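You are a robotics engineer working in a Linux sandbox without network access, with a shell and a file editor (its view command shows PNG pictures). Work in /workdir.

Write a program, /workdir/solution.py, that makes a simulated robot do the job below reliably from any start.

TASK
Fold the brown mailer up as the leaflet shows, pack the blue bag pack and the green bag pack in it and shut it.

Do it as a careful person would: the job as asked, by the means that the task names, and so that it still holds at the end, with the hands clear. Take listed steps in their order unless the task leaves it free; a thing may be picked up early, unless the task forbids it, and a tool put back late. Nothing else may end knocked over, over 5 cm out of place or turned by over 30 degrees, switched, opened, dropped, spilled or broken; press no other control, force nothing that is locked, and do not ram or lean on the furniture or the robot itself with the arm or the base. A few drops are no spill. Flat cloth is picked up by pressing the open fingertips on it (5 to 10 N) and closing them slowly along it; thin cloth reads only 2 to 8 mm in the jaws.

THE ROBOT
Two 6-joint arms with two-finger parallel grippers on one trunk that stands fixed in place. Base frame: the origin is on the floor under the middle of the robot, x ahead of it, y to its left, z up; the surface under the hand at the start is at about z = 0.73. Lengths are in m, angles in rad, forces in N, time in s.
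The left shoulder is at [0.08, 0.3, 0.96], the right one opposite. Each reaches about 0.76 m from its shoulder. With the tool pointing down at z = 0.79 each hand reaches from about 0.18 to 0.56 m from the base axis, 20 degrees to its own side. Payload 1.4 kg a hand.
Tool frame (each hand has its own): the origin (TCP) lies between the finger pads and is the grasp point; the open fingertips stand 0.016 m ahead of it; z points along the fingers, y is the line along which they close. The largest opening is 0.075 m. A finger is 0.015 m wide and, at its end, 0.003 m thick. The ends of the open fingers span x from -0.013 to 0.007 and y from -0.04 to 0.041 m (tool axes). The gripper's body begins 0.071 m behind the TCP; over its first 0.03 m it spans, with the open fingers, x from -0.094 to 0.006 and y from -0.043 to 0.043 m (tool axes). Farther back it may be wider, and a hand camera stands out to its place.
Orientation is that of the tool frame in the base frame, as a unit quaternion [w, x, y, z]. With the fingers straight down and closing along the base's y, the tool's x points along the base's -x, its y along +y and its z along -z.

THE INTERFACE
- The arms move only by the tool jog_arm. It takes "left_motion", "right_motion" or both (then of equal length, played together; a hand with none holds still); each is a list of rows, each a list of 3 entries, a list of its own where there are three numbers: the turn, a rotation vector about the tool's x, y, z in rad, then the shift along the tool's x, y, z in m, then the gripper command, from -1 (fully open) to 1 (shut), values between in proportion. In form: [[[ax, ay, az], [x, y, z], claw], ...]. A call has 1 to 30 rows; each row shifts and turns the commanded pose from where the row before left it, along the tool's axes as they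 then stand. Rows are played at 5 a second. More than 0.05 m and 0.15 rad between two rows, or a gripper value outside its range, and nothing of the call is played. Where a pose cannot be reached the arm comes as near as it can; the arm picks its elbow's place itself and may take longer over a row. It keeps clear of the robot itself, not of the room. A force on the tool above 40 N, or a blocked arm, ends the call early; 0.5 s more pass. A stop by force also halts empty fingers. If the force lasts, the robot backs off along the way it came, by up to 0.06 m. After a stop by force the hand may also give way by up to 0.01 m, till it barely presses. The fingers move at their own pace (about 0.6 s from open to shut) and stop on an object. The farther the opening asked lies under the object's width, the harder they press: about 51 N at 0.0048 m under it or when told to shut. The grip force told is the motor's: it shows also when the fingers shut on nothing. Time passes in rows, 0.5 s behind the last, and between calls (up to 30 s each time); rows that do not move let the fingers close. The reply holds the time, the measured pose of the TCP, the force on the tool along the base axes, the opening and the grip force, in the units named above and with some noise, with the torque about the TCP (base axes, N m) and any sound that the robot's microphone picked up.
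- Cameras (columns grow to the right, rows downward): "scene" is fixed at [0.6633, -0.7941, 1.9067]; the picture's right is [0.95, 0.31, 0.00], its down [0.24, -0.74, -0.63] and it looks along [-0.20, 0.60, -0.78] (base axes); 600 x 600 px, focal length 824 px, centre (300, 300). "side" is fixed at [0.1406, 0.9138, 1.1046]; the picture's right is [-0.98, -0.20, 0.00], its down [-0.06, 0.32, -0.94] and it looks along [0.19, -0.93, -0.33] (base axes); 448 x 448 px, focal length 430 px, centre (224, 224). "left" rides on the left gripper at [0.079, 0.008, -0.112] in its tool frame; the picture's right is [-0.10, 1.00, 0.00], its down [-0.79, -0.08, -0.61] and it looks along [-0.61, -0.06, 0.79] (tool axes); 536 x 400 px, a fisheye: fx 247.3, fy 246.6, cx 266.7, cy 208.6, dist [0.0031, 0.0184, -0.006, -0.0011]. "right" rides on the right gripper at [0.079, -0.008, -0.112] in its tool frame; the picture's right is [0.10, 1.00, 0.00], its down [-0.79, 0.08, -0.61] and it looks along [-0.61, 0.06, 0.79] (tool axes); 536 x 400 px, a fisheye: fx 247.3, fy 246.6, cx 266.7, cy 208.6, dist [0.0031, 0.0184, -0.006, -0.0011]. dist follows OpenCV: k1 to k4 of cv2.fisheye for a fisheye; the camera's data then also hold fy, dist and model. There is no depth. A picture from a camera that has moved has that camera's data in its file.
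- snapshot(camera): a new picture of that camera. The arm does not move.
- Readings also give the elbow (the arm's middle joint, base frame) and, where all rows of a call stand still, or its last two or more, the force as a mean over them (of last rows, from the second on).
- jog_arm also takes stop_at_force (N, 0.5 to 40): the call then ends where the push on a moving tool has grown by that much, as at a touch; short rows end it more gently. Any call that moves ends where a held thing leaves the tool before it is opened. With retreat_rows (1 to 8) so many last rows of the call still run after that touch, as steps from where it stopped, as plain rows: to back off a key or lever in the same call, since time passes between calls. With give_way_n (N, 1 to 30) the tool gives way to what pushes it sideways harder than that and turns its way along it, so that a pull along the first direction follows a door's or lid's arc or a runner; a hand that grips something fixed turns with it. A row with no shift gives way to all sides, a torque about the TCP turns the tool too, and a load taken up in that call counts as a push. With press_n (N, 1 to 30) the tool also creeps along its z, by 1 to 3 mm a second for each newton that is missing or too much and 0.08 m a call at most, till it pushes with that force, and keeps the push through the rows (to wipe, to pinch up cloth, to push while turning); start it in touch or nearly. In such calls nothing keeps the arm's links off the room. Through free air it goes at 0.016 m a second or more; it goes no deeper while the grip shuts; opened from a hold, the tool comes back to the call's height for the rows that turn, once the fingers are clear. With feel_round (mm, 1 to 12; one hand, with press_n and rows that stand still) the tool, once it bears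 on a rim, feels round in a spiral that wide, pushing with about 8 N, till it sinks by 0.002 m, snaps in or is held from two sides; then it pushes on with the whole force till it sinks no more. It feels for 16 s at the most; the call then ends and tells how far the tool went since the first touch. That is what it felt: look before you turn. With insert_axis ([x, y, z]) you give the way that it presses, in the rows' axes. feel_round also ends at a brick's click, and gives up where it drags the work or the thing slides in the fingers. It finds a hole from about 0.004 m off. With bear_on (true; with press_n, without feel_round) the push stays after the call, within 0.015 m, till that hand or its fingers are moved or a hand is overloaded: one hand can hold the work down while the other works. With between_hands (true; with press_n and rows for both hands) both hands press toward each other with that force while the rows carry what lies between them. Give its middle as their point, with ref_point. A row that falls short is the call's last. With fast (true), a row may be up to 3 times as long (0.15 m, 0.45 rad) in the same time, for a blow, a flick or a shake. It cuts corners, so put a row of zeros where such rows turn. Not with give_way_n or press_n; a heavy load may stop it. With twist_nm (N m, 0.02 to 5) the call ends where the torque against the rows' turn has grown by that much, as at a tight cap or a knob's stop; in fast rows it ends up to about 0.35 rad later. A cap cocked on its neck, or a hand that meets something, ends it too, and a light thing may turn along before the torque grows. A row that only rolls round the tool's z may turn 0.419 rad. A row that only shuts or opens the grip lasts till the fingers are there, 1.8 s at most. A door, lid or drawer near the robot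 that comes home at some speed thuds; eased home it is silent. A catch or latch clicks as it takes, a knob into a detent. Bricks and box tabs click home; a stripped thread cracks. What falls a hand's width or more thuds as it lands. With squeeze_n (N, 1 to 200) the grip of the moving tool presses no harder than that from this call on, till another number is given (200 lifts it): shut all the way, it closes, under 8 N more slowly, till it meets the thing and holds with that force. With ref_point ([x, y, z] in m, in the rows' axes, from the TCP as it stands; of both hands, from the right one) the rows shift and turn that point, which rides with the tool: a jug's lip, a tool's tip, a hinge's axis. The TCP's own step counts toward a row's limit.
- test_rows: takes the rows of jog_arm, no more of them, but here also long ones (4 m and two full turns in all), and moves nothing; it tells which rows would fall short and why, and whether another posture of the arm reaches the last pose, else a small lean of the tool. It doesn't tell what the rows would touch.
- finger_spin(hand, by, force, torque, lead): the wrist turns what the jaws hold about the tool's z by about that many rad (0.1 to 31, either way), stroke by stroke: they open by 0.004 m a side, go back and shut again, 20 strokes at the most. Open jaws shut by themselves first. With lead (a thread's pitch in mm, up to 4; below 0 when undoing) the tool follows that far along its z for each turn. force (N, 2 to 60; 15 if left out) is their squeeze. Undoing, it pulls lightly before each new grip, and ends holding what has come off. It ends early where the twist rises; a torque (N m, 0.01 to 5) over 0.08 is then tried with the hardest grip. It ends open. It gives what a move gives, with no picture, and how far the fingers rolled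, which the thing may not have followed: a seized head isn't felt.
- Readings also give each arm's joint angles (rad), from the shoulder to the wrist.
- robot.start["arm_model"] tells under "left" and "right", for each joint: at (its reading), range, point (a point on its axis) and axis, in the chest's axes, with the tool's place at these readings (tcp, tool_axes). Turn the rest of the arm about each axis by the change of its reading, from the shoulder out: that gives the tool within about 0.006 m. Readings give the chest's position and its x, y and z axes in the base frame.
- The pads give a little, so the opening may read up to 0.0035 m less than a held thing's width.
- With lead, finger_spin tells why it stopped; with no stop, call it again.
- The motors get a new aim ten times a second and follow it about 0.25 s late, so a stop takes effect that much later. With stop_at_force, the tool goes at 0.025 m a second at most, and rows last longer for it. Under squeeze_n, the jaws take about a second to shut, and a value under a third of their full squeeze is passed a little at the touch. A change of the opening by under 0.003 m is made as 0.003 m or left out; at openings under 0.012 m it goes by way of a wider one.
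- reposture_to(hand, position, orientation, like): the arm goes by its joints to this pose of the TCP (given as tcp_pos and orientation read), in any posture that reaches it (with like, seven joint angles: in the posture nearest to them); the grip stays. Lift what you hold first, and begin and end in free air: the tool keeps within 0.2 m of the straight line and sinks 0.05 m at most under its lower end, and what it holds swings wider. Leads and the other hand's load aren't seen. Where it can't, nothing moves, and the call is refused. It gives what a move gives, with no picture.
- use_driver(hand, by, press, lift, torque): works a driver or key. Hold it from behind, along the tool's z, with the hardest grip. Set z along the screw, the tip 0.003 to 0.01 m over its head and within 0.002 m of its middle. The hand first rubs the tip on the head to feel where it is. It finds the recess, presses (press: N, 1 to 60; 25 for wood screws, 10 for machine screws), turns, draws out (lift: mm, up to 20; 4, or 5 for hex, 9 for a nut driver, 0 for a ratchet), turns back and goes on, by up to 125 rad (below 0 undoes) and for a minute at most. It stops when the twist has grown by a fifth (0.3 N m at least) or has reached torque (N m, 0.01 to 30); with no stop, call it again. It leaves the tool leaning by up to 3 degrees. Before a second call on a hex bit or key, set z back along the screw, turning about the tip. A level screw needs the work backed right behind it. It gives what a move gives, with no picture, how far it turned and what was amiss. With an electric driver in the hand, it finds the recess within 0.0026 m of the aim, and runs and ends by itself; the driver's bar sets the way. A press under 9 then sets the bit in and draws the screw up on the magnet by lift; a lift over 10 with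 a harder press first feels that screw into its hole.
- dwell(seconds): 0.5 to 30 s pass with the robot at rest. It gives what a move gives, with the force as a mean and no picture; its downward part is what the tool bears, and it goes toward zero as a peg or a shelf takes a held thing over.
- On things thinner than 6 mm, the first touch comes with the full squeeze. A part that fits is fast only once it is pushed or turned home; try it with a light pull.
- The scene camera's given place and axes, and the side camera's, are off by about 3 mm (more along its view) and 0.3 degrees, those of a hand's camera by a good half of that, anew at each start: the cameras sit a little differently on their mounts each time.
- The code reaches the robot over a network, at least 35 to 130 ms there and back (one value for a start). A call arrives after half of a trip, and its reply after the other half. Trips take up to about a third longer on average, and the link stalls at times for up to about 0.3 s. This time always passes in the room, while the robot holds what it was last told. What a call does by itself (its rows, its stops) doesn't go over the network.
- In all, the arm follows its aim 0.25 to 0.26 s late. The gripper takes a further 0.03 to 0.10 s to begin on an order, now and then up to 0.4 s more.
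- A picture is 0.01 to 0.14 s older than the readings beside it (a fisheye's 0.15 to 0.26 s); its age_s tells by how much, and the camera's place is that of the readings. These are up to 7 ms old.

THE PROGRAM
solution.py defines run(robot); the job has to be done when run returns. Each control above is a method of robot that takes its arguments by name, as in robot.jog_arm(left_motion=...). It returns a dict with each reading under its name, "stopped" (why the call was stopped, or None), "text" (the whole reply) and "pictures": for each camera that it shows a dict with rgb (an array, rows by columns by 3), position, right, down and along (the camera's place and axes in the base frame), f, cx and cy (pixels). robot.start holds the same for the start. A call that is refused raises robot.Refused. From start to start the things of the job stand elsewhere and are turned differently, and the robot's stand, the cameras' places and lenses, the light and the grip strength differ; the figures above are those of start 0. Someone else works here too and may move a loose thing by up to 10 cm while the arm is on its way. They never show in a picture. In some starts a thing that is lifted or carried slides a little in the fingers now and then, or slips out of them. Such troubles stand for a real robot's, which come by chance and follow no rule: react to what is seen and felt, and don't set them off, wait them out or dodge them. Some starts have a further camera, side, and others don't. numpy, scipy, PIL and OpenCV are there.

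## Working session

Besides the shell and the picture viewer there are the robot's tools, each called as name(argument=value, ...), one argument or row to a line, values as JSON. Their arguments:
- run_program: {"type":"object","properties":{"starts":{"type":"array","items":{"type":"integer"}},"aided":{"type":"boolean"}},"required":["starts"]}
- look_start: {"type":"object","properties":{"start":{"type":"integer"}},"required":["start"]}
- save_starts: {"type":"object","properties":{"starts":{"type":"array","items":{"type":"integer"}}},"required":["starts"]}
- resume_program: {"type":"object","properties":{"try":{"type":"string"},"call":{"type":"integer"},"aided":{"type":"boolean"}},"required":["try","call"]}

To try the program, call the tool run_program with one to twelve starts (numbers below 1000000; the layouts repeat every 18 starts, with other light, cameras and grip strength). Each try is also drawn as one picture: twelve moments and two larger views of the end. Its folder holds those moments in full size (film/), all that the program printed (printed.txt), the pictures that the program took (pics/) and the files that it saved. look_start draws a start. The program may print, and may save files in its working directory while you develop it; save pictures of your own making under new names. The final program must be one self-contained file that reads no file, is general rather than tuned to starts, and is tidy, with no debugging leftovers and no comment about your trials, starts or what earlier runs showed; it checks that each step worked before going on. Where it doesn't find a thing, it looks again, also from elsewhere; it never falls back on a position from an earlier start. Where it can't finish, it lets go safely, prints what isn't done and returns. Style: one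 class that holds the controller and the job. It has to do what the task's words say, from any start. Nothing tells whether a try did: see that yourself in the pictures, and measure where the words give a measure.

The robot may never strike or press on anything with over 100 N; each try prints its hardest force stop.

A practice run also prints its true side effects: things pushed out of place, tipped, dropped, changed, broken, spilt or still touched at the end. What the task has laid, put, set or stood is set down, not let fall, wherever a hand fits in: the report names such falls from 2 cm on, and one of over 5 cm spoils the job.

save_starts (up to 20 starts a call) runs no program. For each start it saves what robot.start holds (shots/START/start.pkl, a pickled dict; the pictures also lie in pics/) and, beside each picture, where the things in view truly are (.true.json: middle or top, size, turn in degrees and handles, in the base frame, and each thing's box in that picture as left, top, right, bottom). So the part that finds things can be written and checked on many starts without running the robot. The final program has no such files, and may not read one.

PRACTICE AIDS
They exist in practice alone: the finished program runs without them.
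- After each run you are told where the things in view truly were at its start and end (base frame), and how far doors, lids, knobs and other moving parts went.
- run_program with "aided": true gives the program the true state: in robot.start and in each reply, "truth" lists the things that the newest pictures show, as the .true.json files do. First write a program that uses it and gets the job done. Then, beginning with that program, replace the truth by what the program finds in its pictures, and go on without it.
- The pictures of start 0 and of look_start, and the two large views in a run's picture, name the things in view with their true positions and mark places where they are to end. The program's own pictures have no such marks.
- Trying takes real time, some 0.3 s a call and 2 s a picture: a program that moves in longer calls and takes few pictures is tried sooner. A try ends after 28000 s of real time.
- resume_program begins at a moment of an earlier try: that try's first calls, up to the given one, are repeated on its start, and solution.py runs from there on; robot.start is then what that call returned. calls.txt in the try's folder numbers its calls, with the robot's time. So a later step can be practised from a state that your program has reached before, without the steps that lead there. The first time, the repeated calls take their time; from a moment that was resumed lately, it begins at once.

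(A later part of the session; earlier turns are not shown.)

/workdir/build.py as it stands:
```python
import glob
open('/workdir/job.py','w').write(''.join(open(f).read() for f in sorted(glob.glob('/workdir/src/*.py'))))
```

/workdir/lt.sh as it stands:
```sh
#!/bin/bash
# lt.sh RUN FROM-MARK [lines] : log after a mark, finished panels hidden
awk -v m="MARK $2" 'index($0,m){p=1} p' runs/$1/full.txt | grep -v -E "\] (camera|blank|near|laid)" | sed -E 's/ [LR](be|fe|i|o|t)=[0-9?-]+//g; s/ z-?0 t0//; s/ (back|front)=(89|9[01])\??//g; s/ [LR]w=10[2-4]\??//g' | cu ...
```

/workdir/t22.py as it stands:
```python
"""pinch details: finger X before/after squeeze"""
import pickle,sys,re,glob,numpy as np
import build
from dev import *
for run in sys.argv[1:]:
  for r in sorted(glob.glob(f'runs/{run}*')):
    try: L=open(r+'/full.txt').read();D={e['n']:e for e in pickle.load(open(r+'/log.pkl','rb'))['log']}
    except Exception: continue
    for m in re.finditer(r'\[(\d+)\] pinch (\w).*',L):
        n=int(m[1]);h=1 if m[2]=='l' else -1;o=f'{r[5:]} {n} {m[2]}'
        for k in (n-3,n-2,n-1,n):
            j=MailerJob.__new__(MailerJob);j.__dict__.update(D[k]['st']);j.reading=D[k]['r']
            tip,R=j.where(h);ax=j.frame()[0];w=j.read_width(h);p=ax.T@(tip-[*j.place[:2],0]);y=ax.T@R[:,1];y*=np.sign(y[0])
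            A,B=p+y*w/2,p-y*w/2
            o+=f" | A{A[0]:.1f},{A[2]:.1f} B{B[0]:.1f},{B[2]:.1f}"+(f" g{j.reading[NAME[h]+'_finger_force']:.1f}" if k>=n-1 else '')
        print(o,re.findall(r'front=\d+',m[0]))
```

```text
truly, parts that move: brown mailer left back ear turns from 90 (shut) to 0 (open) degrees: 0 at the start, -27.3 to 151.3 on the way, 89.5 at the end; brown mailer left lid wing turns from 90 (shut) to 0 (open) degrees: 0 at the start, -5.7 to 172 on the way, 103.2 at the end; brown mailer left wall top turns from 90 (shut) to 0 (open) degrees: 0 at the start, 0 to 98.4 on the way, 80.7 at the end; brown mailer left outer wall turns from 90 (shut) to 0 (open) degrees: -0 at the start, -0.3 to 90.4 on the way, 89.6 at the end; brown mailer left inner wall turns from 90 (shut) to 0 (open) degrees: 0 at the start, 0 to 105.9 on the way, 98.5 at the end; brown mailer back wall turns from 90 (shut) to 0 (open) degrees: -0 at the start, -0 to 148.7 on the way, 91 at the end; brown mailer lid turns from 90 (shut) to 0 (open) degrees: -0 at the start, -1.4 to 91.5 on the way, 91.5 at the end; brown mailer left front ear turns from 90 (shut) to 0 (open) degrees: -0 at the start, -18.8 to 144.6 on the way, 89.5 at the end
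Setback: the ear does not give way.
The mailer is folded, packed and shut.

start 41: the program ran to its end; ended at 1335 s after 509 calls; force stops 1, the hardest at 40 N; side effects: none; picture: runs/074_start41/film.png
truly, at the start (base frame, m): brown mailer middle [0.353, 0.128, 0.731], turned 142.0 degrees; blue bag pack middle [0.431, 0.421, 0.738], turned 2.0 degrees; brown mailer inside top [0.35, 0.125, 0.733], turned 142.0 degrees; green bag pack middle [0.402, -0.294, 0.738], turned 122.0 degrees; brown mailer right front ear middle [0.315, 0.263, 0.731], turned to -0.0 degrees (shut 90.0, open 0.0); brown mailer front wall middle [0.404, 0.193, 0.731], turned to 0.0 degrees (shut 90.0, open 0.0); brown mailer right outer wall middle [0.256, 0.204, 0.731], turned to -0.0 degrees (shut 90.0, open 0.0); brown mailer right wall top middle [0.231, 0.225, 0.731], turned to -0.0 degrees (shut 90.0, open 0.0); brown mailer right inner wall middle [0.205, 0.245, 0.731], turned to -0.0 degrees (shut 90.0, open 0.0); brown mailer left front ear middle [0.493, 0.122, 0.731], turned to -0.0 degrees (shut 90.0, open 0.0); brown mailer right back ear middle [0.213, 0.134, 0.731], turned to 0.0 degrees (shut 90.0, open 0.0); brown mailer back wall middle [0.301, 0.063, 0.731], turned to -0.0 degrees (shut 90.0, open 0.0); brown mailer left outer wall middle [0.449, 0.052, 0.731], turned to -0.0 degrees (shut 90.0, open 0.0); brown mailer left wall top middle [0.475, 0.031, 0.731], turned to 0.0 degrees (shut 90.0, open 0.0); brown mailer left back ear middle [0.391, -0.007, 0.731], turned to 0.0 degrees (shut 90.0, open 0.0); brown mailer right lid wing middle [0.169, 0.062, 0.731], turned to -0.0 degrees (shut 90.0, open 0.0)
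truly, at the end (base frame, m): brown mailer middle [0.446, -0.083, 0.731], turned 15.0 degrees; blue bag pack middle [0.443, -0.084, 0.741], turned 14.0 degrees; brown mailer inside top [0.445, -0.079, 0.733], turned 15.0 degrees; green bag pack middle [0.448, -0.084, 0.758], turned 16.0 degrees; brown mailer left front ear middle [0.367, -0.136, 0.76], turned to 89.5 degrees (shut 90.0, open 0.0); brown mailer left wall top middle [0.359, -0.106, 0.791], turned to 80.8 degrees (shut 90.0, open 0.0); brown mailer left outer wall middle [0.356, -0.107, 0.761], turned to 89.6 degrees (shut 90.0, open 0.0); brown mailer left inner wall middle [0.362, -0.105, 0.763], turned to 98.4 degrees (shut 90.0, open 0.0); brown mailer left lid wing middle [0.371, -0.102, 0.767], turned to 103.2 degrees (shut 90.0, open 0.0); brown mailer front wall middle [0.46, -0.135, 0.761], turned to 89.4 degrees (shut 90.0, open 0.0); brown mailer tuck flap middle [0.459, -0.132, 0.76], turned to 88.1 degrees (shut 90.0, open 0.0); brown mailer left back ear middle [0.351, -0.078, 0.759], turned to 89.5 degrees (shut 90.0, open 0.0); brown mailer lid middle [0.446, -0.082, 0.788], turned to 91.5 degrees (shut 90.0, open 0.0); brown mailer right front ear middle [0.541, -0.089, 0.76], turned to 89.5 degrees (shut 90.0, open 0.0); brown mailer back wall middle [0.432, -0.031, 0.761], turned to 91.0 degrees (shut 90.0, open 0.0); brown mailer right wall top middle [0.533, -0.059, 0.791], turned to 80.4 degrees (shut 90.0, open 0.0)
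truly, parts that move: brown mailer right front ear turns from 90 (shut) to 0 (open) degrees: -0 at the start, -20 to 144.3 on the way, 89.5 at the end; brown mailer front wall turns from 90 (shut) to 0 (open) degrees: 0 at the start, 0 to 145.2 on the way, 89.4 at the end; brown mailer right outer wall turns from 90 (shut) to 0 (open) degrees: -0 at the start, -0 to 90.4 on the way, 89.6 at the end; brown mailer right wall top turns from 90 (shut) to 0 (open) degrees: -0 at the start, -0 to 96.4 on the way, 80.4 at the end; brown mailer right inner wall turns from 90 (shut) to 0 (open) degrees: -0 at the start, -0 to 113.1 on the way, 98.8 at the end; brown mailer left front ear turns from 90 (shut) to 0 (open) degrees: -0 at the start, -20 to 151.6 on the way, 89.5 at the end; brown mailer right back ear turns from 90 (shut) to 0 (open) degrees: 0 at the start, -25.1 to 148.4 on the way, 89.5 at the end; brown mailer back wall turns from 90 (shut) to 0 (open) degrees: -0 at the start, -0 to 148.3 on the way, 91 at the end
Setback: the front wall is not in the jaws.
Setback: the ear does not give way.
Setback: stopped in row 13 (left hand): the force on the tool passed its limit at 40 N (the readings are from after the stop).
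The mailer is folded, packed and shut.

start 46: the program ran to its end; ended at 1423 s after 560 calls; force stops 0; side effects: none; picture: runs/074_start46/film.png
truly, at the start (base frame, m): brown mailer middle [0.37, 0.041, 0.731], turned -107.0 degrees; blue bag pack middle [0.437, 0.379, 0.738], turned 4.0 degrees; brown mailer inside top [0.374, 0.04, 0.733], turned -107.0 degrees; green bag pack middle [0.503, -0.232, 0.738], turned -156.0 degrees; brown mailer right outer wall middle [0.333, -0.077, 0.731], turned to -0.0 degrees (shut 90.0, open 0.0); brown mailer right wall top middle [0.324, -0.108, 0.731], turned to 0.0 degrees (shut 90.0, open 0.0); brown mailer right inner wall middle [0.314, -0.139, 0.731], turned to 0.0 degrees (shut 90.0, open 0.0); brown mailer right front ear middle [0.258, -0.043, 0.731], turned to -0.0 degrees (shut 90.0, open 0.0); brown mailer right back ear middle [0.415, -0.092, 0.731], turned to 0.0 degrees (shut 90.0, open 0.0); brown mailer front wall middle [0.291, 0.066, 0.731], turned to 0.0 degrees (shut 90.0, open 0.0); brown mailer back wall middle [0.45, 0.016, 0.731], turned to -0.0 degrees (shut 90.0, open 0.0); brown mailer right lid wing middle [0.498, -0.108, 0.731], turned to 0.0 degrees (shut 90.0, open 0.0); brown mailer left front ear middle [0.326, 0.174, 0.731], turned to -0.0 degrees (shut 90.0, open 0.0); brown mailer lid middle [0.528, -0.009, 0.731], turned to -0.0 degrees (shut 90.0, open 0.0); brown mailer left outer wall middle [0.407, 0.158, 0.731], turned to -0.0 degrees (shut 90.0, open 0.0); brown mailer left wall top middle [0.417, 0.19, 0.731], turned to 0.0 degrees (shut 90.0, open 0.0)
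truly, at the end (base frame, m): brown mailer middle [0.441, -0.071, 0.731], turned 13.0 degrees; blue bag pack middle [0.436, -0.074, 0.741], turned 12.0 degrees; brown mailer inside top [0.44, -0.067, 0.733], turned 13.0 degrees; green bag pack middle [0.443, -0.076, 0.758], turned 13.0 degrees; brown mailer left front ear middle [0.359, -0.121, 0.76], turned to 89.5 degrees (shut 90.0, open 0.0); brown mailer left wall top middle [0.352, -0.091, 0.791], turned to 80.7 degrees (shut 90.0, open 0.0); brown mailer left outer wall middle [0.349, -0.091, 0.761], turned to 89.6 degrees (shut 90.0, open 0.0); brown mailer front wall middle [0.452, -0.124, 0.761], turned to 89.4 degrees (shut 90.0, open 0.0); brown mailer left inner wall middle [0.356, -0.09, 0.763], turned to 98.5 degrees (shut 90.0, open 0.0); brown mailer left lid wing middle [0.365, -0.087, 0.767], turned to 103.2 degrees (shut 90.0, open 0.0); brown mailer tuck flap middle [0.452, -0.121, 0.76], turned to 88.1 degrees (shut 90.0, open 0.0); brown mailer left back ear middle [0.346, -0.062, 0.759], turned to 89.5 degrees (shut 90.0, open 0.0); brown mailer lid middle [0.44, -0.071, 0.788], turned to 91.5 degrees (shut 90.0, open 0.0); brown mailer right front ear middle [0.535, -0.081, 0.76], turned to 89.5 degrees (shut 90.0, open 0.0); brown mailer back wall middle [0.429, -0.019, 0.761], turned to 91.0 degrees (shut 90.0, open 0.0); brown mailer right wall top middle [0.529, -0.052, 0.791], turned to 80.6 degrees (shut 90.0, open 0.0)
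truly, parts that move: brown mailer right outer wall turns from 90 (shut) to 0 (open) degrees: -0 at the start, -0 to 90.4 on the way, 89.6 at the end; brown mailer right wall top turns from 90 (shut) to 0 (open) degrees: 0 at the start, 0 to 94 on the way, 80.6 at the end; brown mailer right inner wall turns from 90 (shut) to 0 (open) degrees: 0 at the start, 0 to 107.4 on the way, 98.6 at the end; brown mailer right front ear turns from 90 (shut) to 0 (open) degrees: -0 at the start, -21.8 to 139.7 on the way, 89.5 at the end; brown mailer right back ear turns from 90 (shut) to 0 (open) degrees: 0 at the start, -27.5 to 149.3 on the way, 89.5 at the end; brown mailer front wall turns from 90 (shut) to 0 (open) degrees: 0 at the start, 0 to 145.9 on the way, 89.4 at the end; brown mailer back wall turns from 90 (shut) to 0 (open) degrees: -0 at the start, -0 to 148.6 on the way, 91 at the end; brown mailer right lid wing turns from 90 (shut) to 0 (open) degrees: 0 at the start, -10.6 to 172 on the way, 103.2 at the end
Setback: the front wall is not in the jaws.
Setback: the front wall is not in the jaws.
Setback: the front wall is not in the jaws.
Setback: the front wall is not in the jaws.
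Setback: the ear does not give way.
The mailer is folded, packed and shut.

start 47: the program ran to its end; ended at 1140 s after 392 calls; force stops 0; side effects: none; picture: runs/074_start47/film.png
truly, at the start (base frame, m): brown mailer middle [0.447, -0.026, 0.731], turned -123.0 degrees; blue bag pack middle [0.602, 0.293, 0.738], turned 4.0 degrees; brown mailer inside top [0.45, -0.028, 0.733], turned -123.0 degrees; green bag pack middle [0.431, -0.418, 0.738], turned 2.0 degrees; brown mailer right inner wall middle [0.344, -0.183, 0.731], turned to 0.0 degrees (shut 90.0, open 0.0); brown mailer right wall top middle [0.362, -0.156, 0.731], turned to 0.0 degrees (shut 90.0, open 0.0); brown mailer right outer wall middle [0.38, -0.129, 0.731], turned to -0.0 degrees (shut 90.0, open 0.0); brown mailer right back ear middle [0.454, -0.166, 0.731], turned to 0.0 degrees (shut 90.0, open 0.0); brown mailer right front ear middle [0.316, -0.076, 0.731], turned to -0.0 degrees (shut 90.0, open 0.0); brown mailer right lid wing middle [0.53, -0.203, 0.731], turned to 0.0 degrees (shut 90.0, open 0.0); brown mailer back wall middle [0.517, -0.071, 0.731], turned to -0.0 degrees (shut 90.0, open 0.0); brown mailer front wall middle [0.377, 0.02, 0.731], turned to 0.0 degrees (shut 90.0, open 0.0); brown mailer lid middle [0.586, -0.116, 0.731], turned to -0.0 degrees (shut 90.0, open 0.0); brown mailer tuck flap middle [0.651, -0.159, 0.731], turned to -0.0 degrees (shut 90.0, open 0.0); brown mailer left back ear middle [0.578, 0.025, 0.731], turned to 0.0 degrees (shut 90.0, open 0.0); brown mailer left outer wall middle [0.514, 0.077, 0.731], turned to -0.0 degrees (shut 90.0, open 0.0)
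truly, at the end (base frame, m): brown mailer middle [0.435, -0.053, 0.731], turned 13.0 degrees; blue bag pack middle [0.429, -0.054, 0.741], turned 13.0 degrees; brown mailer inside top [0.434, -0.049, 0.733], turned 13.0 degrees; green bag pack middle [0.436, -0.052, 0.758], turned -169.0 degrees; brown mailer left front ear middle [0.354, -0.104, 0.76], turned to 89.5 degrees (shut 90.0, open 0.0); brown mailer left wall top middle [0.347, -0.074, 0.791], turned to 81.1 degrees (shut 90.0, open 0.0); brown mailer left outer wall middle [0.344, -0.075, 0.761], turned to 89.6 degrees (shut 90.0, open 0.0); brown mailer left inner wall middle [0.351, -0.073, 0.763], turned to 98.1 degrees (shut 90.0, open 0.0); brown mailer front wall middle [0.448, -0.106, 0.761], turned to 89.4 degrees (shut 90.0, open 0.0); brown mailer left lid wing middle [0.36, -0.07, 0.767], turned to 103.2 degrees (shut 90.0, open 0.0); brown mailer tuck flap middle [0.447, -0.103, 0.76], turned to 88.1 degrees (shut 90.0, open 0.0); brown mailer left back ear middle [0.341, -0.045, 0.759], turned to 89.5 degrees (shut 90.0, open 0.0); brown mailer lid middle [0.435, -0.053, 0.788], turned to 91.5 degrees (shut 90.0, open 0.0); brown mailer right front ear middle [0.53, -0.063, 0.76], turned to 89.5 degrees (shut 90.0, open 0.0); brown mailer back wall middle [0.423, -0.001, 0.761], turned to 91.0 degrees (shut 90.0, open 0.0); brown mailer right wall top middle [0.523, -0.033, 0.791], turned to 80.9 degrees (shut 90.0, open 0.0)
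truly, parts that move: brown mailer right inner wall turns from 90 (shut) to 0 (open) degrees: 0 at the start, 0 to 107.5 on the way, 98.4 at the end; brown mailer right wall top turns from 90 (shut) to 0 (open) degrees: 0 at the start, 0 to 97.3 on the way, 80.9 at the end; brown mailer right outer wall turns from 90 (shut) to 0 (open) degrees: -0 at the start, -0 to 90.4 on the way, 89.6 at the end; brown mailer right back ear turns from 90 (shut) to 0 (open) degrees: 0 at the start, -25.2 to 151.9 on the way, 89.5 at the end; brown mailer right front ear turns from 90 (shut) to 0 (open) degrees: -0 at the start, -19.9 to 151.1 on the way, 89.5 at the end; brown mailer right lid wing turns from 90 (shut) to 0 (open) degrees: 0 at the start, -11.5 to 172 on the way, 103.2 at the end; brown mailer back wall turns from 90 (shut) to 0 (open) degrees: -0 at the start, -0 to 148.4 on the way, 91 at the end; brown mailer front wall turns from 90 (shut) to 0 (open) degrees: 0 at the start, 0 to 145.1 on the way, 89.4 at the end
The mailer is folded, packed and shut.

start 48: the program ran to its end; ended at 1158 s after 409 calls; force stops 0; side effects: none; picture: runs/074_start48/film.png
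truly, at the start (base frame, m): brown mailer middle [0.422, 0.109, 0.731], turned 19.0 degrees; blue bag pack middle [0.526, 0.44, 0.738], turned -21.0 degrees; brown mailer inside top [0.421, 0.113, 0.733], turned 19.0 degrees; green bag pack middle [0.292, -0.182, 0.738], turned 158.0 degrees; brown mailer left front ear middle [0.341, -0.006, 0.731], turned to -0.0 degrees (shut 90.0, open 0.0); brown mailer left inner wall middle [0.244, 0.048, 0.731], turned to 0.0 degrees (shut 90.0, open 0.0); brown mailer left wall top middle [0.275, 0.058, 0.731], turned to 0.0 degrees (shut 90.0, open 0.0); brown mailer left outer wall middle [0.306, 0.069, 0.731], turned to -0.0 degrees (shut 90.0, open 0.0); brown mailer left back ear middle [0.288, 0.15, 0.731], turned to 0.0 degrees (shut 90.0, open 0.0); brown mailer front wall middle [0.449, 0.03, 0.731], turned to 0.0 degrees (shut 90.0, open 0.0); brown mailer back wall middle [0.395, 0.188, 0.731], turned to -0.0 degrees (shut 90.0, open 0.0); brown mailer left lid wing middle [0.27, 0.232, 0.731], turned to 0.0 degrees (shut 90.0, open 0.0); brown mailer tuck flap middle [0.342, 0.339, 0.731], turned to -0.0 degrees (shut 90.0, open 0.0); brown mailer right front ear middle [0.556, 0.068, 0.731], turned to -0.0 degrees (shut 90.0, open 0.0); brown mailer lid middle [0.368, 0.266, 0.731], turned to -0.0 degrees (shut 90.0, open 0.0); brown mailer right outer wall middle [0.538, 0.149, 0.731], turned to -0.0 degrees (shut 90.0, open 0.0)
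truly, at the end (base frame, m): brown mailer middle [0.44, -0.083, 0.731], turned 13.0 degrees; blue bag pack middle [0.435, -0.083, 0.741], turned 13.0 degrees; brown mailer inside top [0.439, -0.08, 0.733], turned 13.0 degrees; green bag pack middle [0.444, -0.077, 0.758], turned 14.0 degrees; brown mailer left front ear middle [0.36, -0.134, 0.76], turned to 89.5 degrees (shut 90.0, open 0.0); brown mailer left wall top middle [0.352, -0.104, 0.791], turned to 81.4 degrees (shut 90.0, open 0.0); brown mailer left outer wall middle [0.349, -0.105, 0.761], turned to 89.6 degrees (shut 90.0, open 0.0); brown mailer left inner wall middle [0.356, -0.103, 0.763], turned to 97.9 degrees (shut 90.0, open 0.0); brown mailer front wall middle [0.453, -0.136, 0.761], turned to 89.4 degrees (shut 90.0, open 0.0); brown mailer left lid wing middle [0.365, -0.1, 0.767], turned to 103.2 degrees (shut 90.0, open 0.0); brown mailer tuck flap middle [0.452, -0.133, 0.76], turned to 88.1 degrees (shut 90.0, open 0.0); brown mailer left back ear middle [0.346, -0.075, 0.759], turned to 89.5 degrees (shut 90.0, open 0.0); brown mailer lid middle [0.44, -0.083, 0.788], turned to 91.5 degrees (shut 90.0, open 0.0); brown mailer right front ear middle [0.535, -0.092, 0.76], turned to 89.5 degrees (shut 90.0, open 0.0); brown mailer back wall middle [0.428, -0.031, 0.761], turned to 91.0 degrees (shut 90.0, open 0.0); brown mailer right wall top middle [0.528, -0.062, 0.791], turned to 81.1 degrees (shut 90.0, open 0.0)
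truly, parts that move: brown mailer left front ear turns from 90 (shut) to 0 (open) degrees: -0 at the start, -20 to 145.5 on the way, 89.5 at the end; brown mailer left inner wall turns from 90 (shut) to 0 (open) degrees: 0 at the start, 0 to 106.5 on the way, 97.9 at the end; brown mailer left wall top turns from 90 (shut) to 0 (open) degrees: 0 at the start, 0 to 96 on the way, 81.4 at the end; brown mailer left outer wall turns from 90 (shut) to 0 (open) degrees: -0 at the start, -0 to 90.4 on the way, 89.6 at the end; brown mailer left back ear turns from 90 (shut) to 0 (open) degrees: 0 at the start, -27.7 to 150.5 on the way, 89.5 at the end; brown mailer front wall turns from 90 (shut) to 0 (open) degrees: 0 at the start, 0 to 145.2 on the way, 89.4 at the end; brown mailer back wall turns from 90 (shut) to 0 (open) degrees: -0 at the start, -0.1 to 149 on the way, 91 at the end; brown mailer left lid wing turns from 90 (shut) to 0 (open) degrees: 0 at the start, -10.2 to 172 on the way, 103.2 at the end
The mailer is folded, packed and shut.

start 49: the program ran to its end; ended at 1201 s after 442 calls; force stops 0; side effects: none; picture: runs/074_start49/film.png
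truly, at the start (base frame, m): brown mailer middle [0.429, -0.093, 0.731], turned 37.0 degrees; blue bag pack middle [0.465, 0.28, 0.738], turned 61.0 degrees; brown mailer inside top [0.427, -0.09, 0.733], turned 37.0 degrees; green bag pack middle [0.364, -0.437, 0.738], turned -19.0 degrees; brown mailer left wall top middle [0.304, -0.186, 0.731], turned to 0.0 degrees (shut 90.0, open 0.0); brown mailer left inner wall middle [0.278, -0.205, 0.731], turned to 0.0 degrees (shut 90.0, open 0.0); brown mailer left outer wall middle [0.33, -0.166, 0.731], turned to -0.0 degrees (shut 90.0, open 0.0); brown mailer left front ear middle [0.387, -0.226, 0.731], turned to -0.0 degrees (shut 90.0, open 0.0); brown mailer left back ear middle [0.289, -0.095, 0.731], turned to 0.0 degrees (shut 90.0, open 0.0); brown mailer front wall middle [0.479, -0.16, 0.731], turned to 0.0 degrees (shut 90.0, open 0.0); brown mailer back wall middle [0.379, -0.026, 0.731], turned to -0.0 degrees (shut 90.0, open 0.0); brown mailer left lid wing middle [0.247, -0.021, 0.731], turned to 0.0 degrees (shut 90.0, open 0.0); brown mailer lid middle [0.33, 0.04, 0.731], turned to -0.0 degrees (shut 90.0, open 0.0); brown mailer right front ear middle [0.569, -0.091, 0.731], turned to -0.0 degrees (shut 90.0, open 0.0); brown mailer right outer wall middle [0.528, -0.019, 0.731], turned to -0.0 degrees (shut 90.0, open 0.0); brown mailer right back ear middle [0.471, 0.041, 0.731], turned to 0.0 degrees (shut 90.0, open 0.0)
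truly, at the end (base frame, m): brown mailer middle [0.449, -0.08, 0.731], turned 13.0 degrees; blue bag pack middle [0.446, -0.082, 0.741], turned 12.0 degrees; brown mailer inside top [0.448, -0.076, 0.733], turned 13.0 degrees; green bag pack middle [0.451, -0.075, 0.758], turned -166.0 degrees; brown mailer left front ear middle [0.368, -0.13, 0.76], turned to 89.5 degrees (shut 90.0, open 0.0); brown mailer left wall top middle [0.361, -0.101, 0.791], turned to 80.7 degrees (shut 90.0, open 0.0); brown mailer left outer wall middle [0.358, -0.101, 0.761], turned to 89.6 degrees (shut 90.0, open 0.0); brown mailer left inner wall middle [0.365, -0.1, 0.763], turned to 98.5 degrees (shut 90.0, open 0.0); brown mailer left lid wing middle [0.374, -0.097, 0.767], turned to 103.2 degrees (shut 90.0, open 0.0); brown mailer front wall middle [0.461, -0.133, 0.761], turned to 89.4 degrees (shut 90.0, open 0.0); brown mailer tuck flap middle [0.461, -0.13, 0.76], turned to 88.1 degrees (shut 90.0, open 0.0); brown mailer left back ear middle [0.354, -0.072, 0.759], turned to 89.5 degrees (shut 90.0, open 0.0); brown mailer lid middle [0.449, -0.08, 0.788], turned to 91.5 degrees (shut 90.0, open 0.0); brown mailer right front ear middle [0.544, -0.089, 0.76], turned to 89.5 degrees (shut 90.0, open 0.0); brown mailer back wall middle [0.437, -0.028, 0.761], turned to 91.0 degrees (shut 90.0, open 0.0); brown mailer right wall top middle [0.537, -0.059, 0.791], turned to 81.1 degrees (shut 90.0, open 0.0)
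truly, parts that move: brown mailer left wall top turns from 90 (shut) to 0 (open) degrees: 0 at the start, 0 to 96.2 on the way, 80.7 at the end; brown mailer left inner wall turns from 90 (shut) to 0 (open) degrees: 0 at the start, 0 to 108.6 on the way, 98.5 at the end; brown mailer left outer wall turns from 90 (shut) to 0 (open) degrees: -0 at the start, -0.9 to 90.5 on the way, 89.6 at the end; brown mailer left front ear turns from 90 (shut) to 0 (open) degrees: -0 at the start, -20.7 to 144.3 on the way, 89.5 at the end; brown mailer left back ear turns from 90 (shut) to 0 (open) degrees: 0 at the start, -26 to 157.2 on the way, 89.5 at the end; brown mailer front wall turns from 90 (shut) to 0 (open) degrees: 0 at the start, 0 to 145.4 on the way, 89.4 at the end; brown mailer back wall turns from 90 (shut) to 0 (open) degrees: -0 at the start, -0 to 148.6 on the way, 91 at the end; brown mailer left lid wing turns from 90 (shut) to 0 (open) degrees: 0 at the start, -11.7 to 172 on the way, 103.2 at the end
Setback: the ear does not give way.
The mailer is folded, packed and shut.

start 50: the program ran to its end; ended at 1298 s after 498 calls; force stops 1, the hardest at 40 N; side effects: none; picture: runs/074_start50/film.png
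truly, at the start (base frame, m): brown mailer middle [0.445, -0.003, 0.731], turned -71.0 degrees; blue bag pack middle [0.562, 0.377, 0.738], turned 42.0 degrees; brown mailer inside top [0.449, -0.002, 0.733], turned -71.0 degrees; green bag pack middle [0.608, -0.293, 0.738], turned 153.0 degrees; brown mailer left wall top middle [0.393, 0.144, 0.731], turned to 0.0 degrees (shut 90.0, open 0.0); brown mailer left inner wall middle [0.383, 0.175, 0.731], turned to 0.0 degrees (shut 90.0, open 0.0); brown mailer left outer wall middle [0.404, 0.113, 0.731], turned to -0.0 degrees (shut 90.0, open 0.0); brown mailer left front ear middle [0.33, 0.077, 0.731], turned to -0.0 degrees (shut 90.0, open 0.0); brown mailer left back ear middle [0.485, 0.132, 0.731], turned to 0.0 degrees (shut 90.0, open 0.0); brown mailer front wall middle [0.366, -0.03, 0.731], turned to 0.0 degrees (shut 90.0, open 0.0); brown mailer back wall middle [0.524, 0.025, 0.731], turned to -0.0 degrees (shut 90.0, open 0.0); brown mailer left lid wing middle [0.567, 0.15, 0.731], turned to 0.0 degrees (shut 90.0, open 0.0); brown mailer lid middle [0.601, 0.052, 0.731], turned to -0.0 degrees (shut 90.0, open 0.0); brown mailer right front ear middle [0.405, -0.137, 0.731], turned to -0.0 degrees (shut 90.0, open 0.0); brown mailer right outer wall middle [0.486, -0.119, 0.731], turned to -0.0 degrees (shut 90.0, open 0.0); brown mailer right back ear middle [0.56, -0.083, 0.731], turned to 0.0 degrees (shut 90.0, open 0.0)
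truly, at the end (base frame, m): brown mailer middle [0.438, -0.083, 0.731], turned 12.0 degrees; blue bag pack middle [0.436, -0.085, 0.741], turned 11.0 degrees; brown mailer inside top [0.437, -0.079, 0.733], turned 12.0 degrees; green bag pack middle [0.442, -0.078, 0.758], turned 12.0 degrees; brown mailer left front ear middle [0.356, -0.132, 0.76], turned to 89.5 degrees (shut 90.0, open 0.0); brown mailer left wall top middle [0.35, -0.102, 0.791], turned to 80.9 degrees (shut 90.0, open 0.0); brown mailer left outer wall middle [0.346, -0.102, 0.761], turned to 89.6 degrees (shut 90.0, open 0.0); brown mailer left inner wall middle [0.353, -0.101, 0.763], turned to 98.4 degrees (shut 90.0, open 0.0); brown mailer front wall middle [0.449, -0.136, 0.761], turned to 89.4 degrees (shut 90.0, open 0.0); brown mailer left lid wing middle [0.362, -0.098, 0.767], turned to 103.2 degrees (shut 90.0, open 0.0); brown mailer tuck flap middle [0.449, -0.133, 0.76], turned to 88.1 degrees (shut 90.0, open 0.0); brown mailer left back ear middle [0.344, -0.073, 0.759], turned to 89.5 degrees (shut 90.0, open 0.0); brown mailer lid middle [0.438, -0.083, 0.788], turned to 91.5 degrees (shut 90.0, open 0.0); brown mailer right front ear middle [0.532, -0.094, 0.76], turned to 89.5 degrees (shut 90.0, open 0.0); brown mailer back wall middle [0.427, -0.031, 0.761], turned to 91.0 degrees (shut 90.0, open 0.0); brown mailer right wall top middle [0.526, -0.065, 0.791], turned to 81.0 degrees (shut 90.0, open 0.0)
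truly, parts that move: brown mailer left wall top turns from 90 (shut) to 0 (open) degrees: 0 at the start, 0 to 98 on the way, 80.9 at the end; brown mailer left inner wall turns from 90 (shut) to 0 (open) degrees: 0 at the start, 0 to 108.8 on the way, 98.4 at the end; brown mailer left outer wall turns from 90 (shut) to 0 (open) degrees: -0 at the start, -0.9 to 90.5 on the way, 89.6 at the end; brown mailer left front ear turns from 90 (shut) to 0 (open) degrees: -0 at the start, -19.1 to 149.1 on the way, 89.5 at the end; brown mailer left back ear turns from 90 (shut) to 0 (open) degrees: 0 at the start, -26.4 to 153.1 on the way, 89.5 at the end; brown mailer front wall turns from 90 (shut) to 0 (open) degrees: 0 at the start, 0 to 144.8 on the way, 89.4 at the end; brown mailer back wall turns from 90 (shut) to 0 (open) degrees: -0 at the start, -0 to 148.6 on the way, 91 at the end; brown mailer left lid wing turns from 90 (shut) to 0 (open) degrees: 0 at the start, -8.5 to 172 on the way, 103.2 at the end
Setback: stopped in row 2 (left hand): the force on the tool passed its limit at 40 N (the readings are from after the stop).
Setback: the ear does not give way.
The mailer is folded, packed and shut.

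start 51: the program ran to its end; ended at 1191 s after 444 calls; force stops 0; side effects: none; picture: runs/074_start51/film.png
truly, at the start (base frame, m): brown mailer middle [0.39, 0.056, 0.731], turned -104.0 degrees; blue bag pack middle [0.593, 0.278, 0.738], turned 113.0 degrees; brown mailer inside top [0.394, 0.055, 0.733], turned -104.0 degrees; green bag pack middle [0.508, -0.186, 0.738], turned 145.0 degrees; brown mailer left inner wall middle [0.434, 0.239, 0.731], turned to 0.0 degrees (shut 90.0, open 0.0); brown mailer left front ear middle [0.337, 0.186, 0.731], turned to -0.0 degrees (shut 90.0, open 0.0); brown mailer right inner wall middle [0.346, -0.127, 0.731], turned to 0.0 degrees (shut 90.0, open 0.0); brown mailer left wall top middle [0.427, 0.208, 0.731], turned to 0.0 degrees (shut 90.0, open 0.0); brown mailer right wall top middle [0.354, -0.095, 0.731], turned to 0.0 degrees (shut 90.0, open 0.0); brown mailer left outer wall middle [0.419, 0.176, 0.731], turned to -0.0 degrees (shut 90.0, open 0.0); brown mailer right outer wall middle [0.361, -0.063, 0.731], turned to -0.0 degrees (shut 90.0, open 0.0)
truly, at the end (base frame, m): brown mailer middle [0.493, 0.165, 0.731], turned -9.0 degrees; blue bag pack middle [0.484, 0.142, 0.741], turned 170.0 degrees; brown mailer inside top [0.494, 0.169, 0.733], turned -9.0 degrees; green bag pack middle [0.506, 0.187, 0.751], turned -9.0 degrees; brown mailer left lid wing middle [0.418, 0.18, 0.816], turned to 103.0 degrees (shut 90.0, open 0.0); brown mailer left back ear middle [0.409, 0.209, 0.76], turned to 89.5 degrees (shut 90.0, open 0.0); brown mailer left wall top middle [0.404, 0.18, 0.791], turned to 81.6 degrees (shut 90.0, open 0.0); brown mailer left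 outer wall middle [0.401, 0.18, 0.761], turned to 89.6 degrees (shut 90.0, open 0.0); brown mailer left inner wall middle [0.408, 0.179, 0.763], turned to 97.6 degrees (shut 90.0, open 0.0); brown mailer lid middle [0.496, 0.183, 0.83], turned to 41.7 degrees (shut 90.0, open 0.0); brown mailer back wall middle [0.502, 0.218, 0.761], turned to 90.3 degrees (shut 90.0, open 0.0); brown mailer left front ear middle [0.399, 0.15, 0.759], turned to 89.5 degrees (shut 90.0, open 0.0); brown mailer tuck flap middle [0.488, 0.131, 0.887], turned to 2.7 degrees (shut 90.0, open 0.0); brown mailer right lid wing middle [0.57, 0.155, 0.816], turned to 103.0 degrees (shut 90.0, open 0.0); brown mailer front wall middle [0.484, 0.112, 0.761], turned to 90.6 degrees (shut 90.0, open 0.0); brown mailer right back ear middle [0.587, 0.18, 0.76], turned to 89.5 degrees (shut 90.0, open 0.0)
truly, parts that move: brown mailer left inner wall turns from 90 (shut) to 0 (open) degrees: 0 at the start, -0.1 to 110.4 on the way, 97.6 at the end; brown mailer left front ear turns from 90 (shut) to 0 (open) degrees: -0 at the start, -19.1 to 142.7 on the way, 89.5 at the end; brown mailer right inner wall turns from 90 (shut) to 0 (open) degrees: 0 at the start, 0 to 109.2 on the way, 98.2 at the end; brown mailer left wall top turns from 90 (shut) to 0 (open) degrees: 0 at the start, 0 to 96 on the way, 81.6 at the end; brown mailer right wall top turns from 90 (shut) to 0 (open) degrees: 0 at the start, 0 to 98.1 on the way, 81 at the end; brown mailer left outer wall turns from 90 (shut) to 0 (open) degrees: -0 at the start, -0 to 90.4 on the way, 89.6 at the end; brown mailer right outer wall turns from 90 (shut) to 0 (open) degrees: -0 at the start, -0 to 90.4 on the way, 89.6 at the end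; brown mailer left back ear turns from 90 (shut) to 0 (open) degrees: 0 at the start, -15.7 to 152 on the way, 89.5 at the end
Setback: reach.
Setback: reach.
Stopped, because the panel tuck does not stay folded. Not done: fold the wings and the tuck flap; shut the lid.
```

```bash
cd /workdir; ./lt.sh 074_start51 roll_side1 60 200
```

```text
MARK roll_side1 243 t=707.8
[249] look [429.   -2.6   0.7] 0.92 474 err [-3.  -0.6 -0.3] t0 lid=1(0)
[252] grip front wall l[-55.8  50.3  36.6] F[-4.4  3.7  3.5] w2.5 | [433  -5   2]
[259] look [445.9  37.8  50.2] 0.85 445 err [-4.1 -2.2 -0.8] t0 lid=0(0)
[264] astride l[289.9 319.    1.5] F[-6.2  1.   3.2] w74.5 | [450  40  51]
[265] gripped l[294.8 318.    0.9] F[-3.7  0.3  2.3] w53.8 | [450  40  51]
[266] above l[-8.2 -6.2 83.8] F[-0.3  4.6  0. ] w53.5 | [450  40  51]
[270] inside blue [441.9  38.3 140.2] 0.84 err [-3.1 -2.7  0.2]
[275] look [447.2  40.5  49.8] 0.84 443 err [-3.8  0.5 -0.2] t0 lid=1(0)
MARK blue 275 t=772.7
[278] grip front wall l[-54.5  48.9  34.2] F[-0.7  5.8  2.4] w2.5 | [452  40  49]
[285] look [440.2   1.1   0.6] 0.92 474 err [-2.8 -0.9 -0.4] t0 lid=1(-0)
[288] grip front wall r[-54.4  47.9  33.7] F[-2.9  2.4  0.1] w2.5 | [446   2   0]
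[295] look [438.8 -39.6 -49.6] 0.87 472 err [-3.2 -2.6  0.4] t0 lid=1(-0)
[300] astride r[295.3 313.6   4.7] F[-4.1  1.6  1.3] w74.8 | [442 -37 -50]
[301] gripped r[298.2 312.1   5.5] F[-4.  1.  1.] w53.8 | [442 -37 -50]
[302] above r[-7.7 -8.2 83.7] F[ 0.6  5.8 -1. ] w53.8 | [442 -37 -50]
[306] inside green [437.8 -37.6  40.4] 0.74 err [-3.2  0.4 -0.6]
[311] look [439.3 -40.7 -49.4] 0.86 468 err [-3.7 -2.7  0.6] t0 lid=1(-0)
MARK green 311 t=850.0
[314] grip front wall r[-54.4  49.6  35.2] F[-0.4  5.5  2.4] w2.5 | [443 -38 -49]
[319] look [421.1  -2.3  -0.7] 0.90 275 err [-2.9 -1.3  0.3] t0 lid=1(-0)
[322] insist 3.0 -2.1 l[ 57.3 117.6 111.5] F[ 7.2  2.6 -1.5] w65.2 | [422   1   1] z0 t1 Lw=33 lid=5
[324] flat l[ 51.8  51.4 113. ] F[5.8 1.7 0. ] w6.7 | [423   0   0] Lw=172
[329] look [420.1  -1.7  -0. ] 0.86 273 err [-2.9 -1.7 -0. ] t0 lid=0(-1)(104)
MARK fold_wing1 329 t=909.9
[335] look [419.  -2.   0.] 0.89 468 err [-3. -1.  0.] t0 lid=0(-1)
[338] grip front wall l[-55.8  49.5  37.9] F[-4.2  5.4  4.9] w2.5 | [423  -3   1]
[343] look [420.1  -4.1   0.1] 0.93 247 err [-2.9  0.9 -0.9] t0 lid=0(-1)
[346] insist 3.0 -0.7 r[ 57.8 120.6 110.9] F[ 7.6  2.4 -2.3] w65.5 | [421  -5   0] z2 t2 Rw=26
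[348] flat r[ 51.6  52.2 113.2] F[5.5 2.4 0.2] w6.4 | [422  -5   0] Rw=172
[353] look [419.5  -2.5  -0.3] 0.87 241 err [-2.5  2.5 -0.3] t0 lid=0(-1) Rw=99(104)
MARK fold_wing-1 353 t=975.4
[361] look [449.3 -50.6 100.8] 0.88 425 err [-3.7 -1.6  0.8] t0 lid=0(-1)
[363] grip tuck flap r[ 52.9  26.4 195.5] F[0.3 1.2 4.2] w2.2 | [453 -49 101]
[365] tuck bent r[ 34.7  35.7 124.4] F[-0.1  0.4  2.3] w2.8 | [443  19  83] z14 t8 lid=58 tuck=18
[371] look [473.5   8.2  86.9] 0.82 433 err [-3.5 -1.8 -0.1] t0 lid=23(26) tuck=24(14)
[372] grip tuck flap r[ -9.3  25.6 175.6] F[-2.7  3.  -0.2] w2.2 | [476  13  86] lid=26 tuck=20
[375] tuck bent r[ 26.3  30.8 114.6] F[-1.   1.1  4.1] w2.2 | [474 101  82] z10 t6 lid=68 tuck=8
[381] look [479.6  71.8  84.3] 0.78 429 err [-3.4 -2.2  0.3] t0 lid=32(32) tuck=17(12)
[383] grip tuck flap r[-24.7  24.3 171.4] F[-4.2  2.9  0.8] w2.0 | [483  76  83] z2 t1 lid=34 tuck=13
[386] tuck bent r[22.2 30.7 97.2] F[-1.4  0.6  3.6] w2.2 | [482 176  81] z12 t7 lid=82 tuck=-8
[392] look [485.9 155.5  82.6] 0.75 360 err [-3.1 -2.5 -0.4] t0 lid=38(38) tuck=13(4)
[394] grip tuck flap r[-35.   25.8 164.4] F[-4.8  3.1  0. ] w2.0 | [491 164  82] z0 t1 lid=41 tuck=7
TIGHT 394 right -0.85 [ 0.95  1.7  -0.82  1.78  1.91  1.09] ['crease_tuck', 'fold']
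REACH 394 right 18 66 [ 0.9   1.36 -0.11  1.26  1.81  1.09]
[394] WITHDRAW reach
[412] look [488.1 161.5  81.6] 0.78 383 err [-3.9 -2.5  0.6] t0 lid=42(41) tuck=4(4)
[414] grip tuck flap r[-38.7  24.2 164. ] F[-5.1  4.   0.2] w2.0 | [493 166  81] lid=42 tuck=3
TIGHT 414 right -1.19 [ 0.98  1.88 -1.16  2.09  1.99  1.1 ] ['crease_tuck', 'fold']
REACH 414 right 16 82 [ 0.9   1.38 -0.13  1.3   1.83  1.1 ]
[414] WITHDRAW reach
[432] look [488.8 162.1  81. ] 0.79 391 err [-4.2 -2.9  0. ] t0 lid=43(42) tuck=2(3)
[432] WITHDRAW the panel tuck does not stay folded
```

```bash
cd /workdir && for r in runs/074*; do echo $r; grep -E "\] ear" $r/full.txt | awk '{print}' | sed -E 's/ F\[[^]]*\] w[0-9.]+//; s/ front=[0-9?]+//; s/z-?0 //' | grep -E "ear (1[0-9]|[2-9][0-9])\." | cut -c1-170; done; python3 t22.py 074 | cut -c1-170
```

```text
runs/074_start38
[248] ear 46.7 l[70.9 87.5 37.1] | [436 -15  -3] t0 back=99 Lbe=15 Lfe=87 Rbe=-5 Rfe=-8
runs/074_start39
[160] ear 34.9 l[59.7 86.4 24.5] | [428 -15  -1] t0 back=93 Lbe=58 Lfe=86 Rbe=-6 Rfe=-9
runs/074_start40
[159] ear 43.0 l[69.3 84.  35.1] | [431 -14  -3] t0 back=94 Lbe=46 Lfe=86 Rbe=-15? Rfe=-8
runs/074_start41
[197] ear 48.5 l[71.8 90.2 36.1] | [439 -12  -3] t0 back=97 Lbe=20 Lfe=91 Rbe=-8 Rfe=-8
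runs/074_start46
[283] ear 39.1 l[64.5 84.7 33.7] | [430 -11  -2] t0 back=94 Lbe=31 Lfe=85 Lw=-2 Rbe=-5 Rfe=-10
[313] ear 13.2 l[42.1 59.  32.1] | [431   0   0] t0 back=72 Lbe=153 Lfe=85 Rbe=-5? Rfe=-10
runs/074_start47
runs/074_start48
runs/074_start49
[169] ear 50.7 l[73.1 92.2 36.2] | [442   5  -3] t0 back=99 Lbe=14 Lfe=86 Lw=-4 Rbe=-15? Rfe=-9
runs/074_start50
[225] ear 52.7 l[75.3 92.2 37. ] | [437  -6  -5] t0 back=97 Lbe=20 Lfe=89 Lw=-2 Rbe=-14? Rfe=-8
runs/074_start51
074_start38 140 r | A-43.1,6.1 B-117.8,0.8 | A-43.1,2.1 B-117.4,-1.2 | A-47.2,1.7 B-114.3,-0.9 g6.6 | A-47.6,2.9 B-113.9,10.3 g4.4 ['front=10']
074_start38 182 r | A-43.0,5.5 B-117.7,0.3 | A-43.5,1.5 B-118.1,-1.6 | A-48.1,1.7 B-113.6,-0.9 g7.5 | A-48.3,2.8 B-112.9,10.2 g5.1 ['front=10']
074_start39 95 r | A-47.5,7.3 B-122.2,2.3 | A-47.3,0.9 B-122.1,-2.0 | A-53.4,1.1 B-115.7,-1.1 g10.7 | A-52.6,2.0 B-114.1,9.2 g9.0 ['front=10']
074_start40 94 l | A-47.6,7.9 B-122.4,3.4 | A-50.0,2.8 B-124.7,0.7 | A-54.5,3.1 B-117.3,1.5 g9.9 | A-53.4,4.4 B-115.2,12.4 g7.5 ['front=10']
074_start41 101 r | A-47.5,6.8 B-122.1,2.1 | A-48.4,1.3 B-122.8,-1.6 | A-53.4,2.1 B-115.4,-0.3 g6.5 | A-52.7,2.5 B-114.1,10.1 g4.4 ['front=10']
074_start41 133 r | A-51.0,8.8 B-125.8,4.2 | A-50.1,1.2 B-124.7,-1.6 | A-53.2,1.8 B-113.7,-0.6 g8.8 | A-54.1,2.6 B-114.0,9.8 g7.5 ['front=10']
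074_start46 98 r | A-46.6,7.3 B-121.5,2.4 | A-49.6,-0.4 B-124.2,-2.4 | A-53.2,1.1 B-117.0,-0.7 g9.5 | A-52.7,1.9 B-107.1,8.9 g0.1 []
074_start46 128 r | A-46.3,7.5 B-121.1,2.8 | A-50.2,-0.1 B-124.9,-2.0 | A-53.3,1.4 B-116.8,-0.4 g6.2 | A-52.4,1.8 B-107.2,8.7 g0.1 []
074_start46 158 r | A-48.4,9.4 B-123.3,5.2 | A-50.2,-0.3 B-124.8,-2.3 | A-53.5,1.0 B-116.5,-0.8 g4.5 | A-55.5,1.9 B-113.4,8.9 g8.3 ['front=9']
074_start46 188 r | A-45.0,9.4 B-119.3,4.1 | A-46.6,0.5 B-120.6,-2.1 | A-52.1,1.8 B-116.6,-0.1 g6.4 | A-51.3,1.8 B-106.4,8.7 g0.0 []
074_start46 218 r | A-45.7,10.1 B-120.6,7.5 | A-49.0,-0.3 B-123.7,-1.8 | A-50.9,1.1 B-114.8,-0.0 g10.1 | A-50.4,2.0 B-113.7,9.5 g8.2 ['front=9']
074_start47 83 r | A-51.2,5.2 B-125.8,0.5 | A-52.4,0.8 B-126.9,-1.5 | A-54.9,1.1 B-114.2,-1.2 g6.9 | A-54.6,1.9 B-113.4,8.8 g4.6 ['front=9']
074_start48 101 l | A-46.3,7.4 B-120.6,2.5 | A-48.9,2.4 B-123.1,0.2 | A-52.9,2.9 B-116.1,1.2 g8.0 | A-51.7,3.2 B-114.2,10.7 g6.4 ['front=10']
074_start49 103 l | A-46.4,6.2 B-121.2,1.0 | A-47.5,1.7 B-121.9,-0.9 | A-52.2,2.5 B-115.6,0.4 g9.2 | A-51.3,2.9 B-114.3,10.6 g7.2 ['front=10']
074_start50 125 l | A-44.0,7.6 B-118.8,2.7 | A-44.3,4.1 B-118.9,1.2 | A-48.8,3.9 B-115.1,1.5 g8.2 | A-49.1,4.5 B-114.6,12.5 g6.4 ['front=10']
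074_start50 159 l | A-45.9,7.8 B-120.3,2.8 | A-46.2,4.1 B-120.4,1.3 | A-51.7,3.3 B-113.6,1.2 g7.1 | A-52.4,3.7 B-113.6,11.1 g5.2 ['front=19']
074_start51 95 r | A-46.2,7.4 B-121.1,2.8 | A-50.3,1.1 B-125.1,-0.7 | A-53.3,2.1 B-117.4,0.6 g11.0 | A-51.8,2.1 B-115.1,10.5 g8.9 ['front=10']
```

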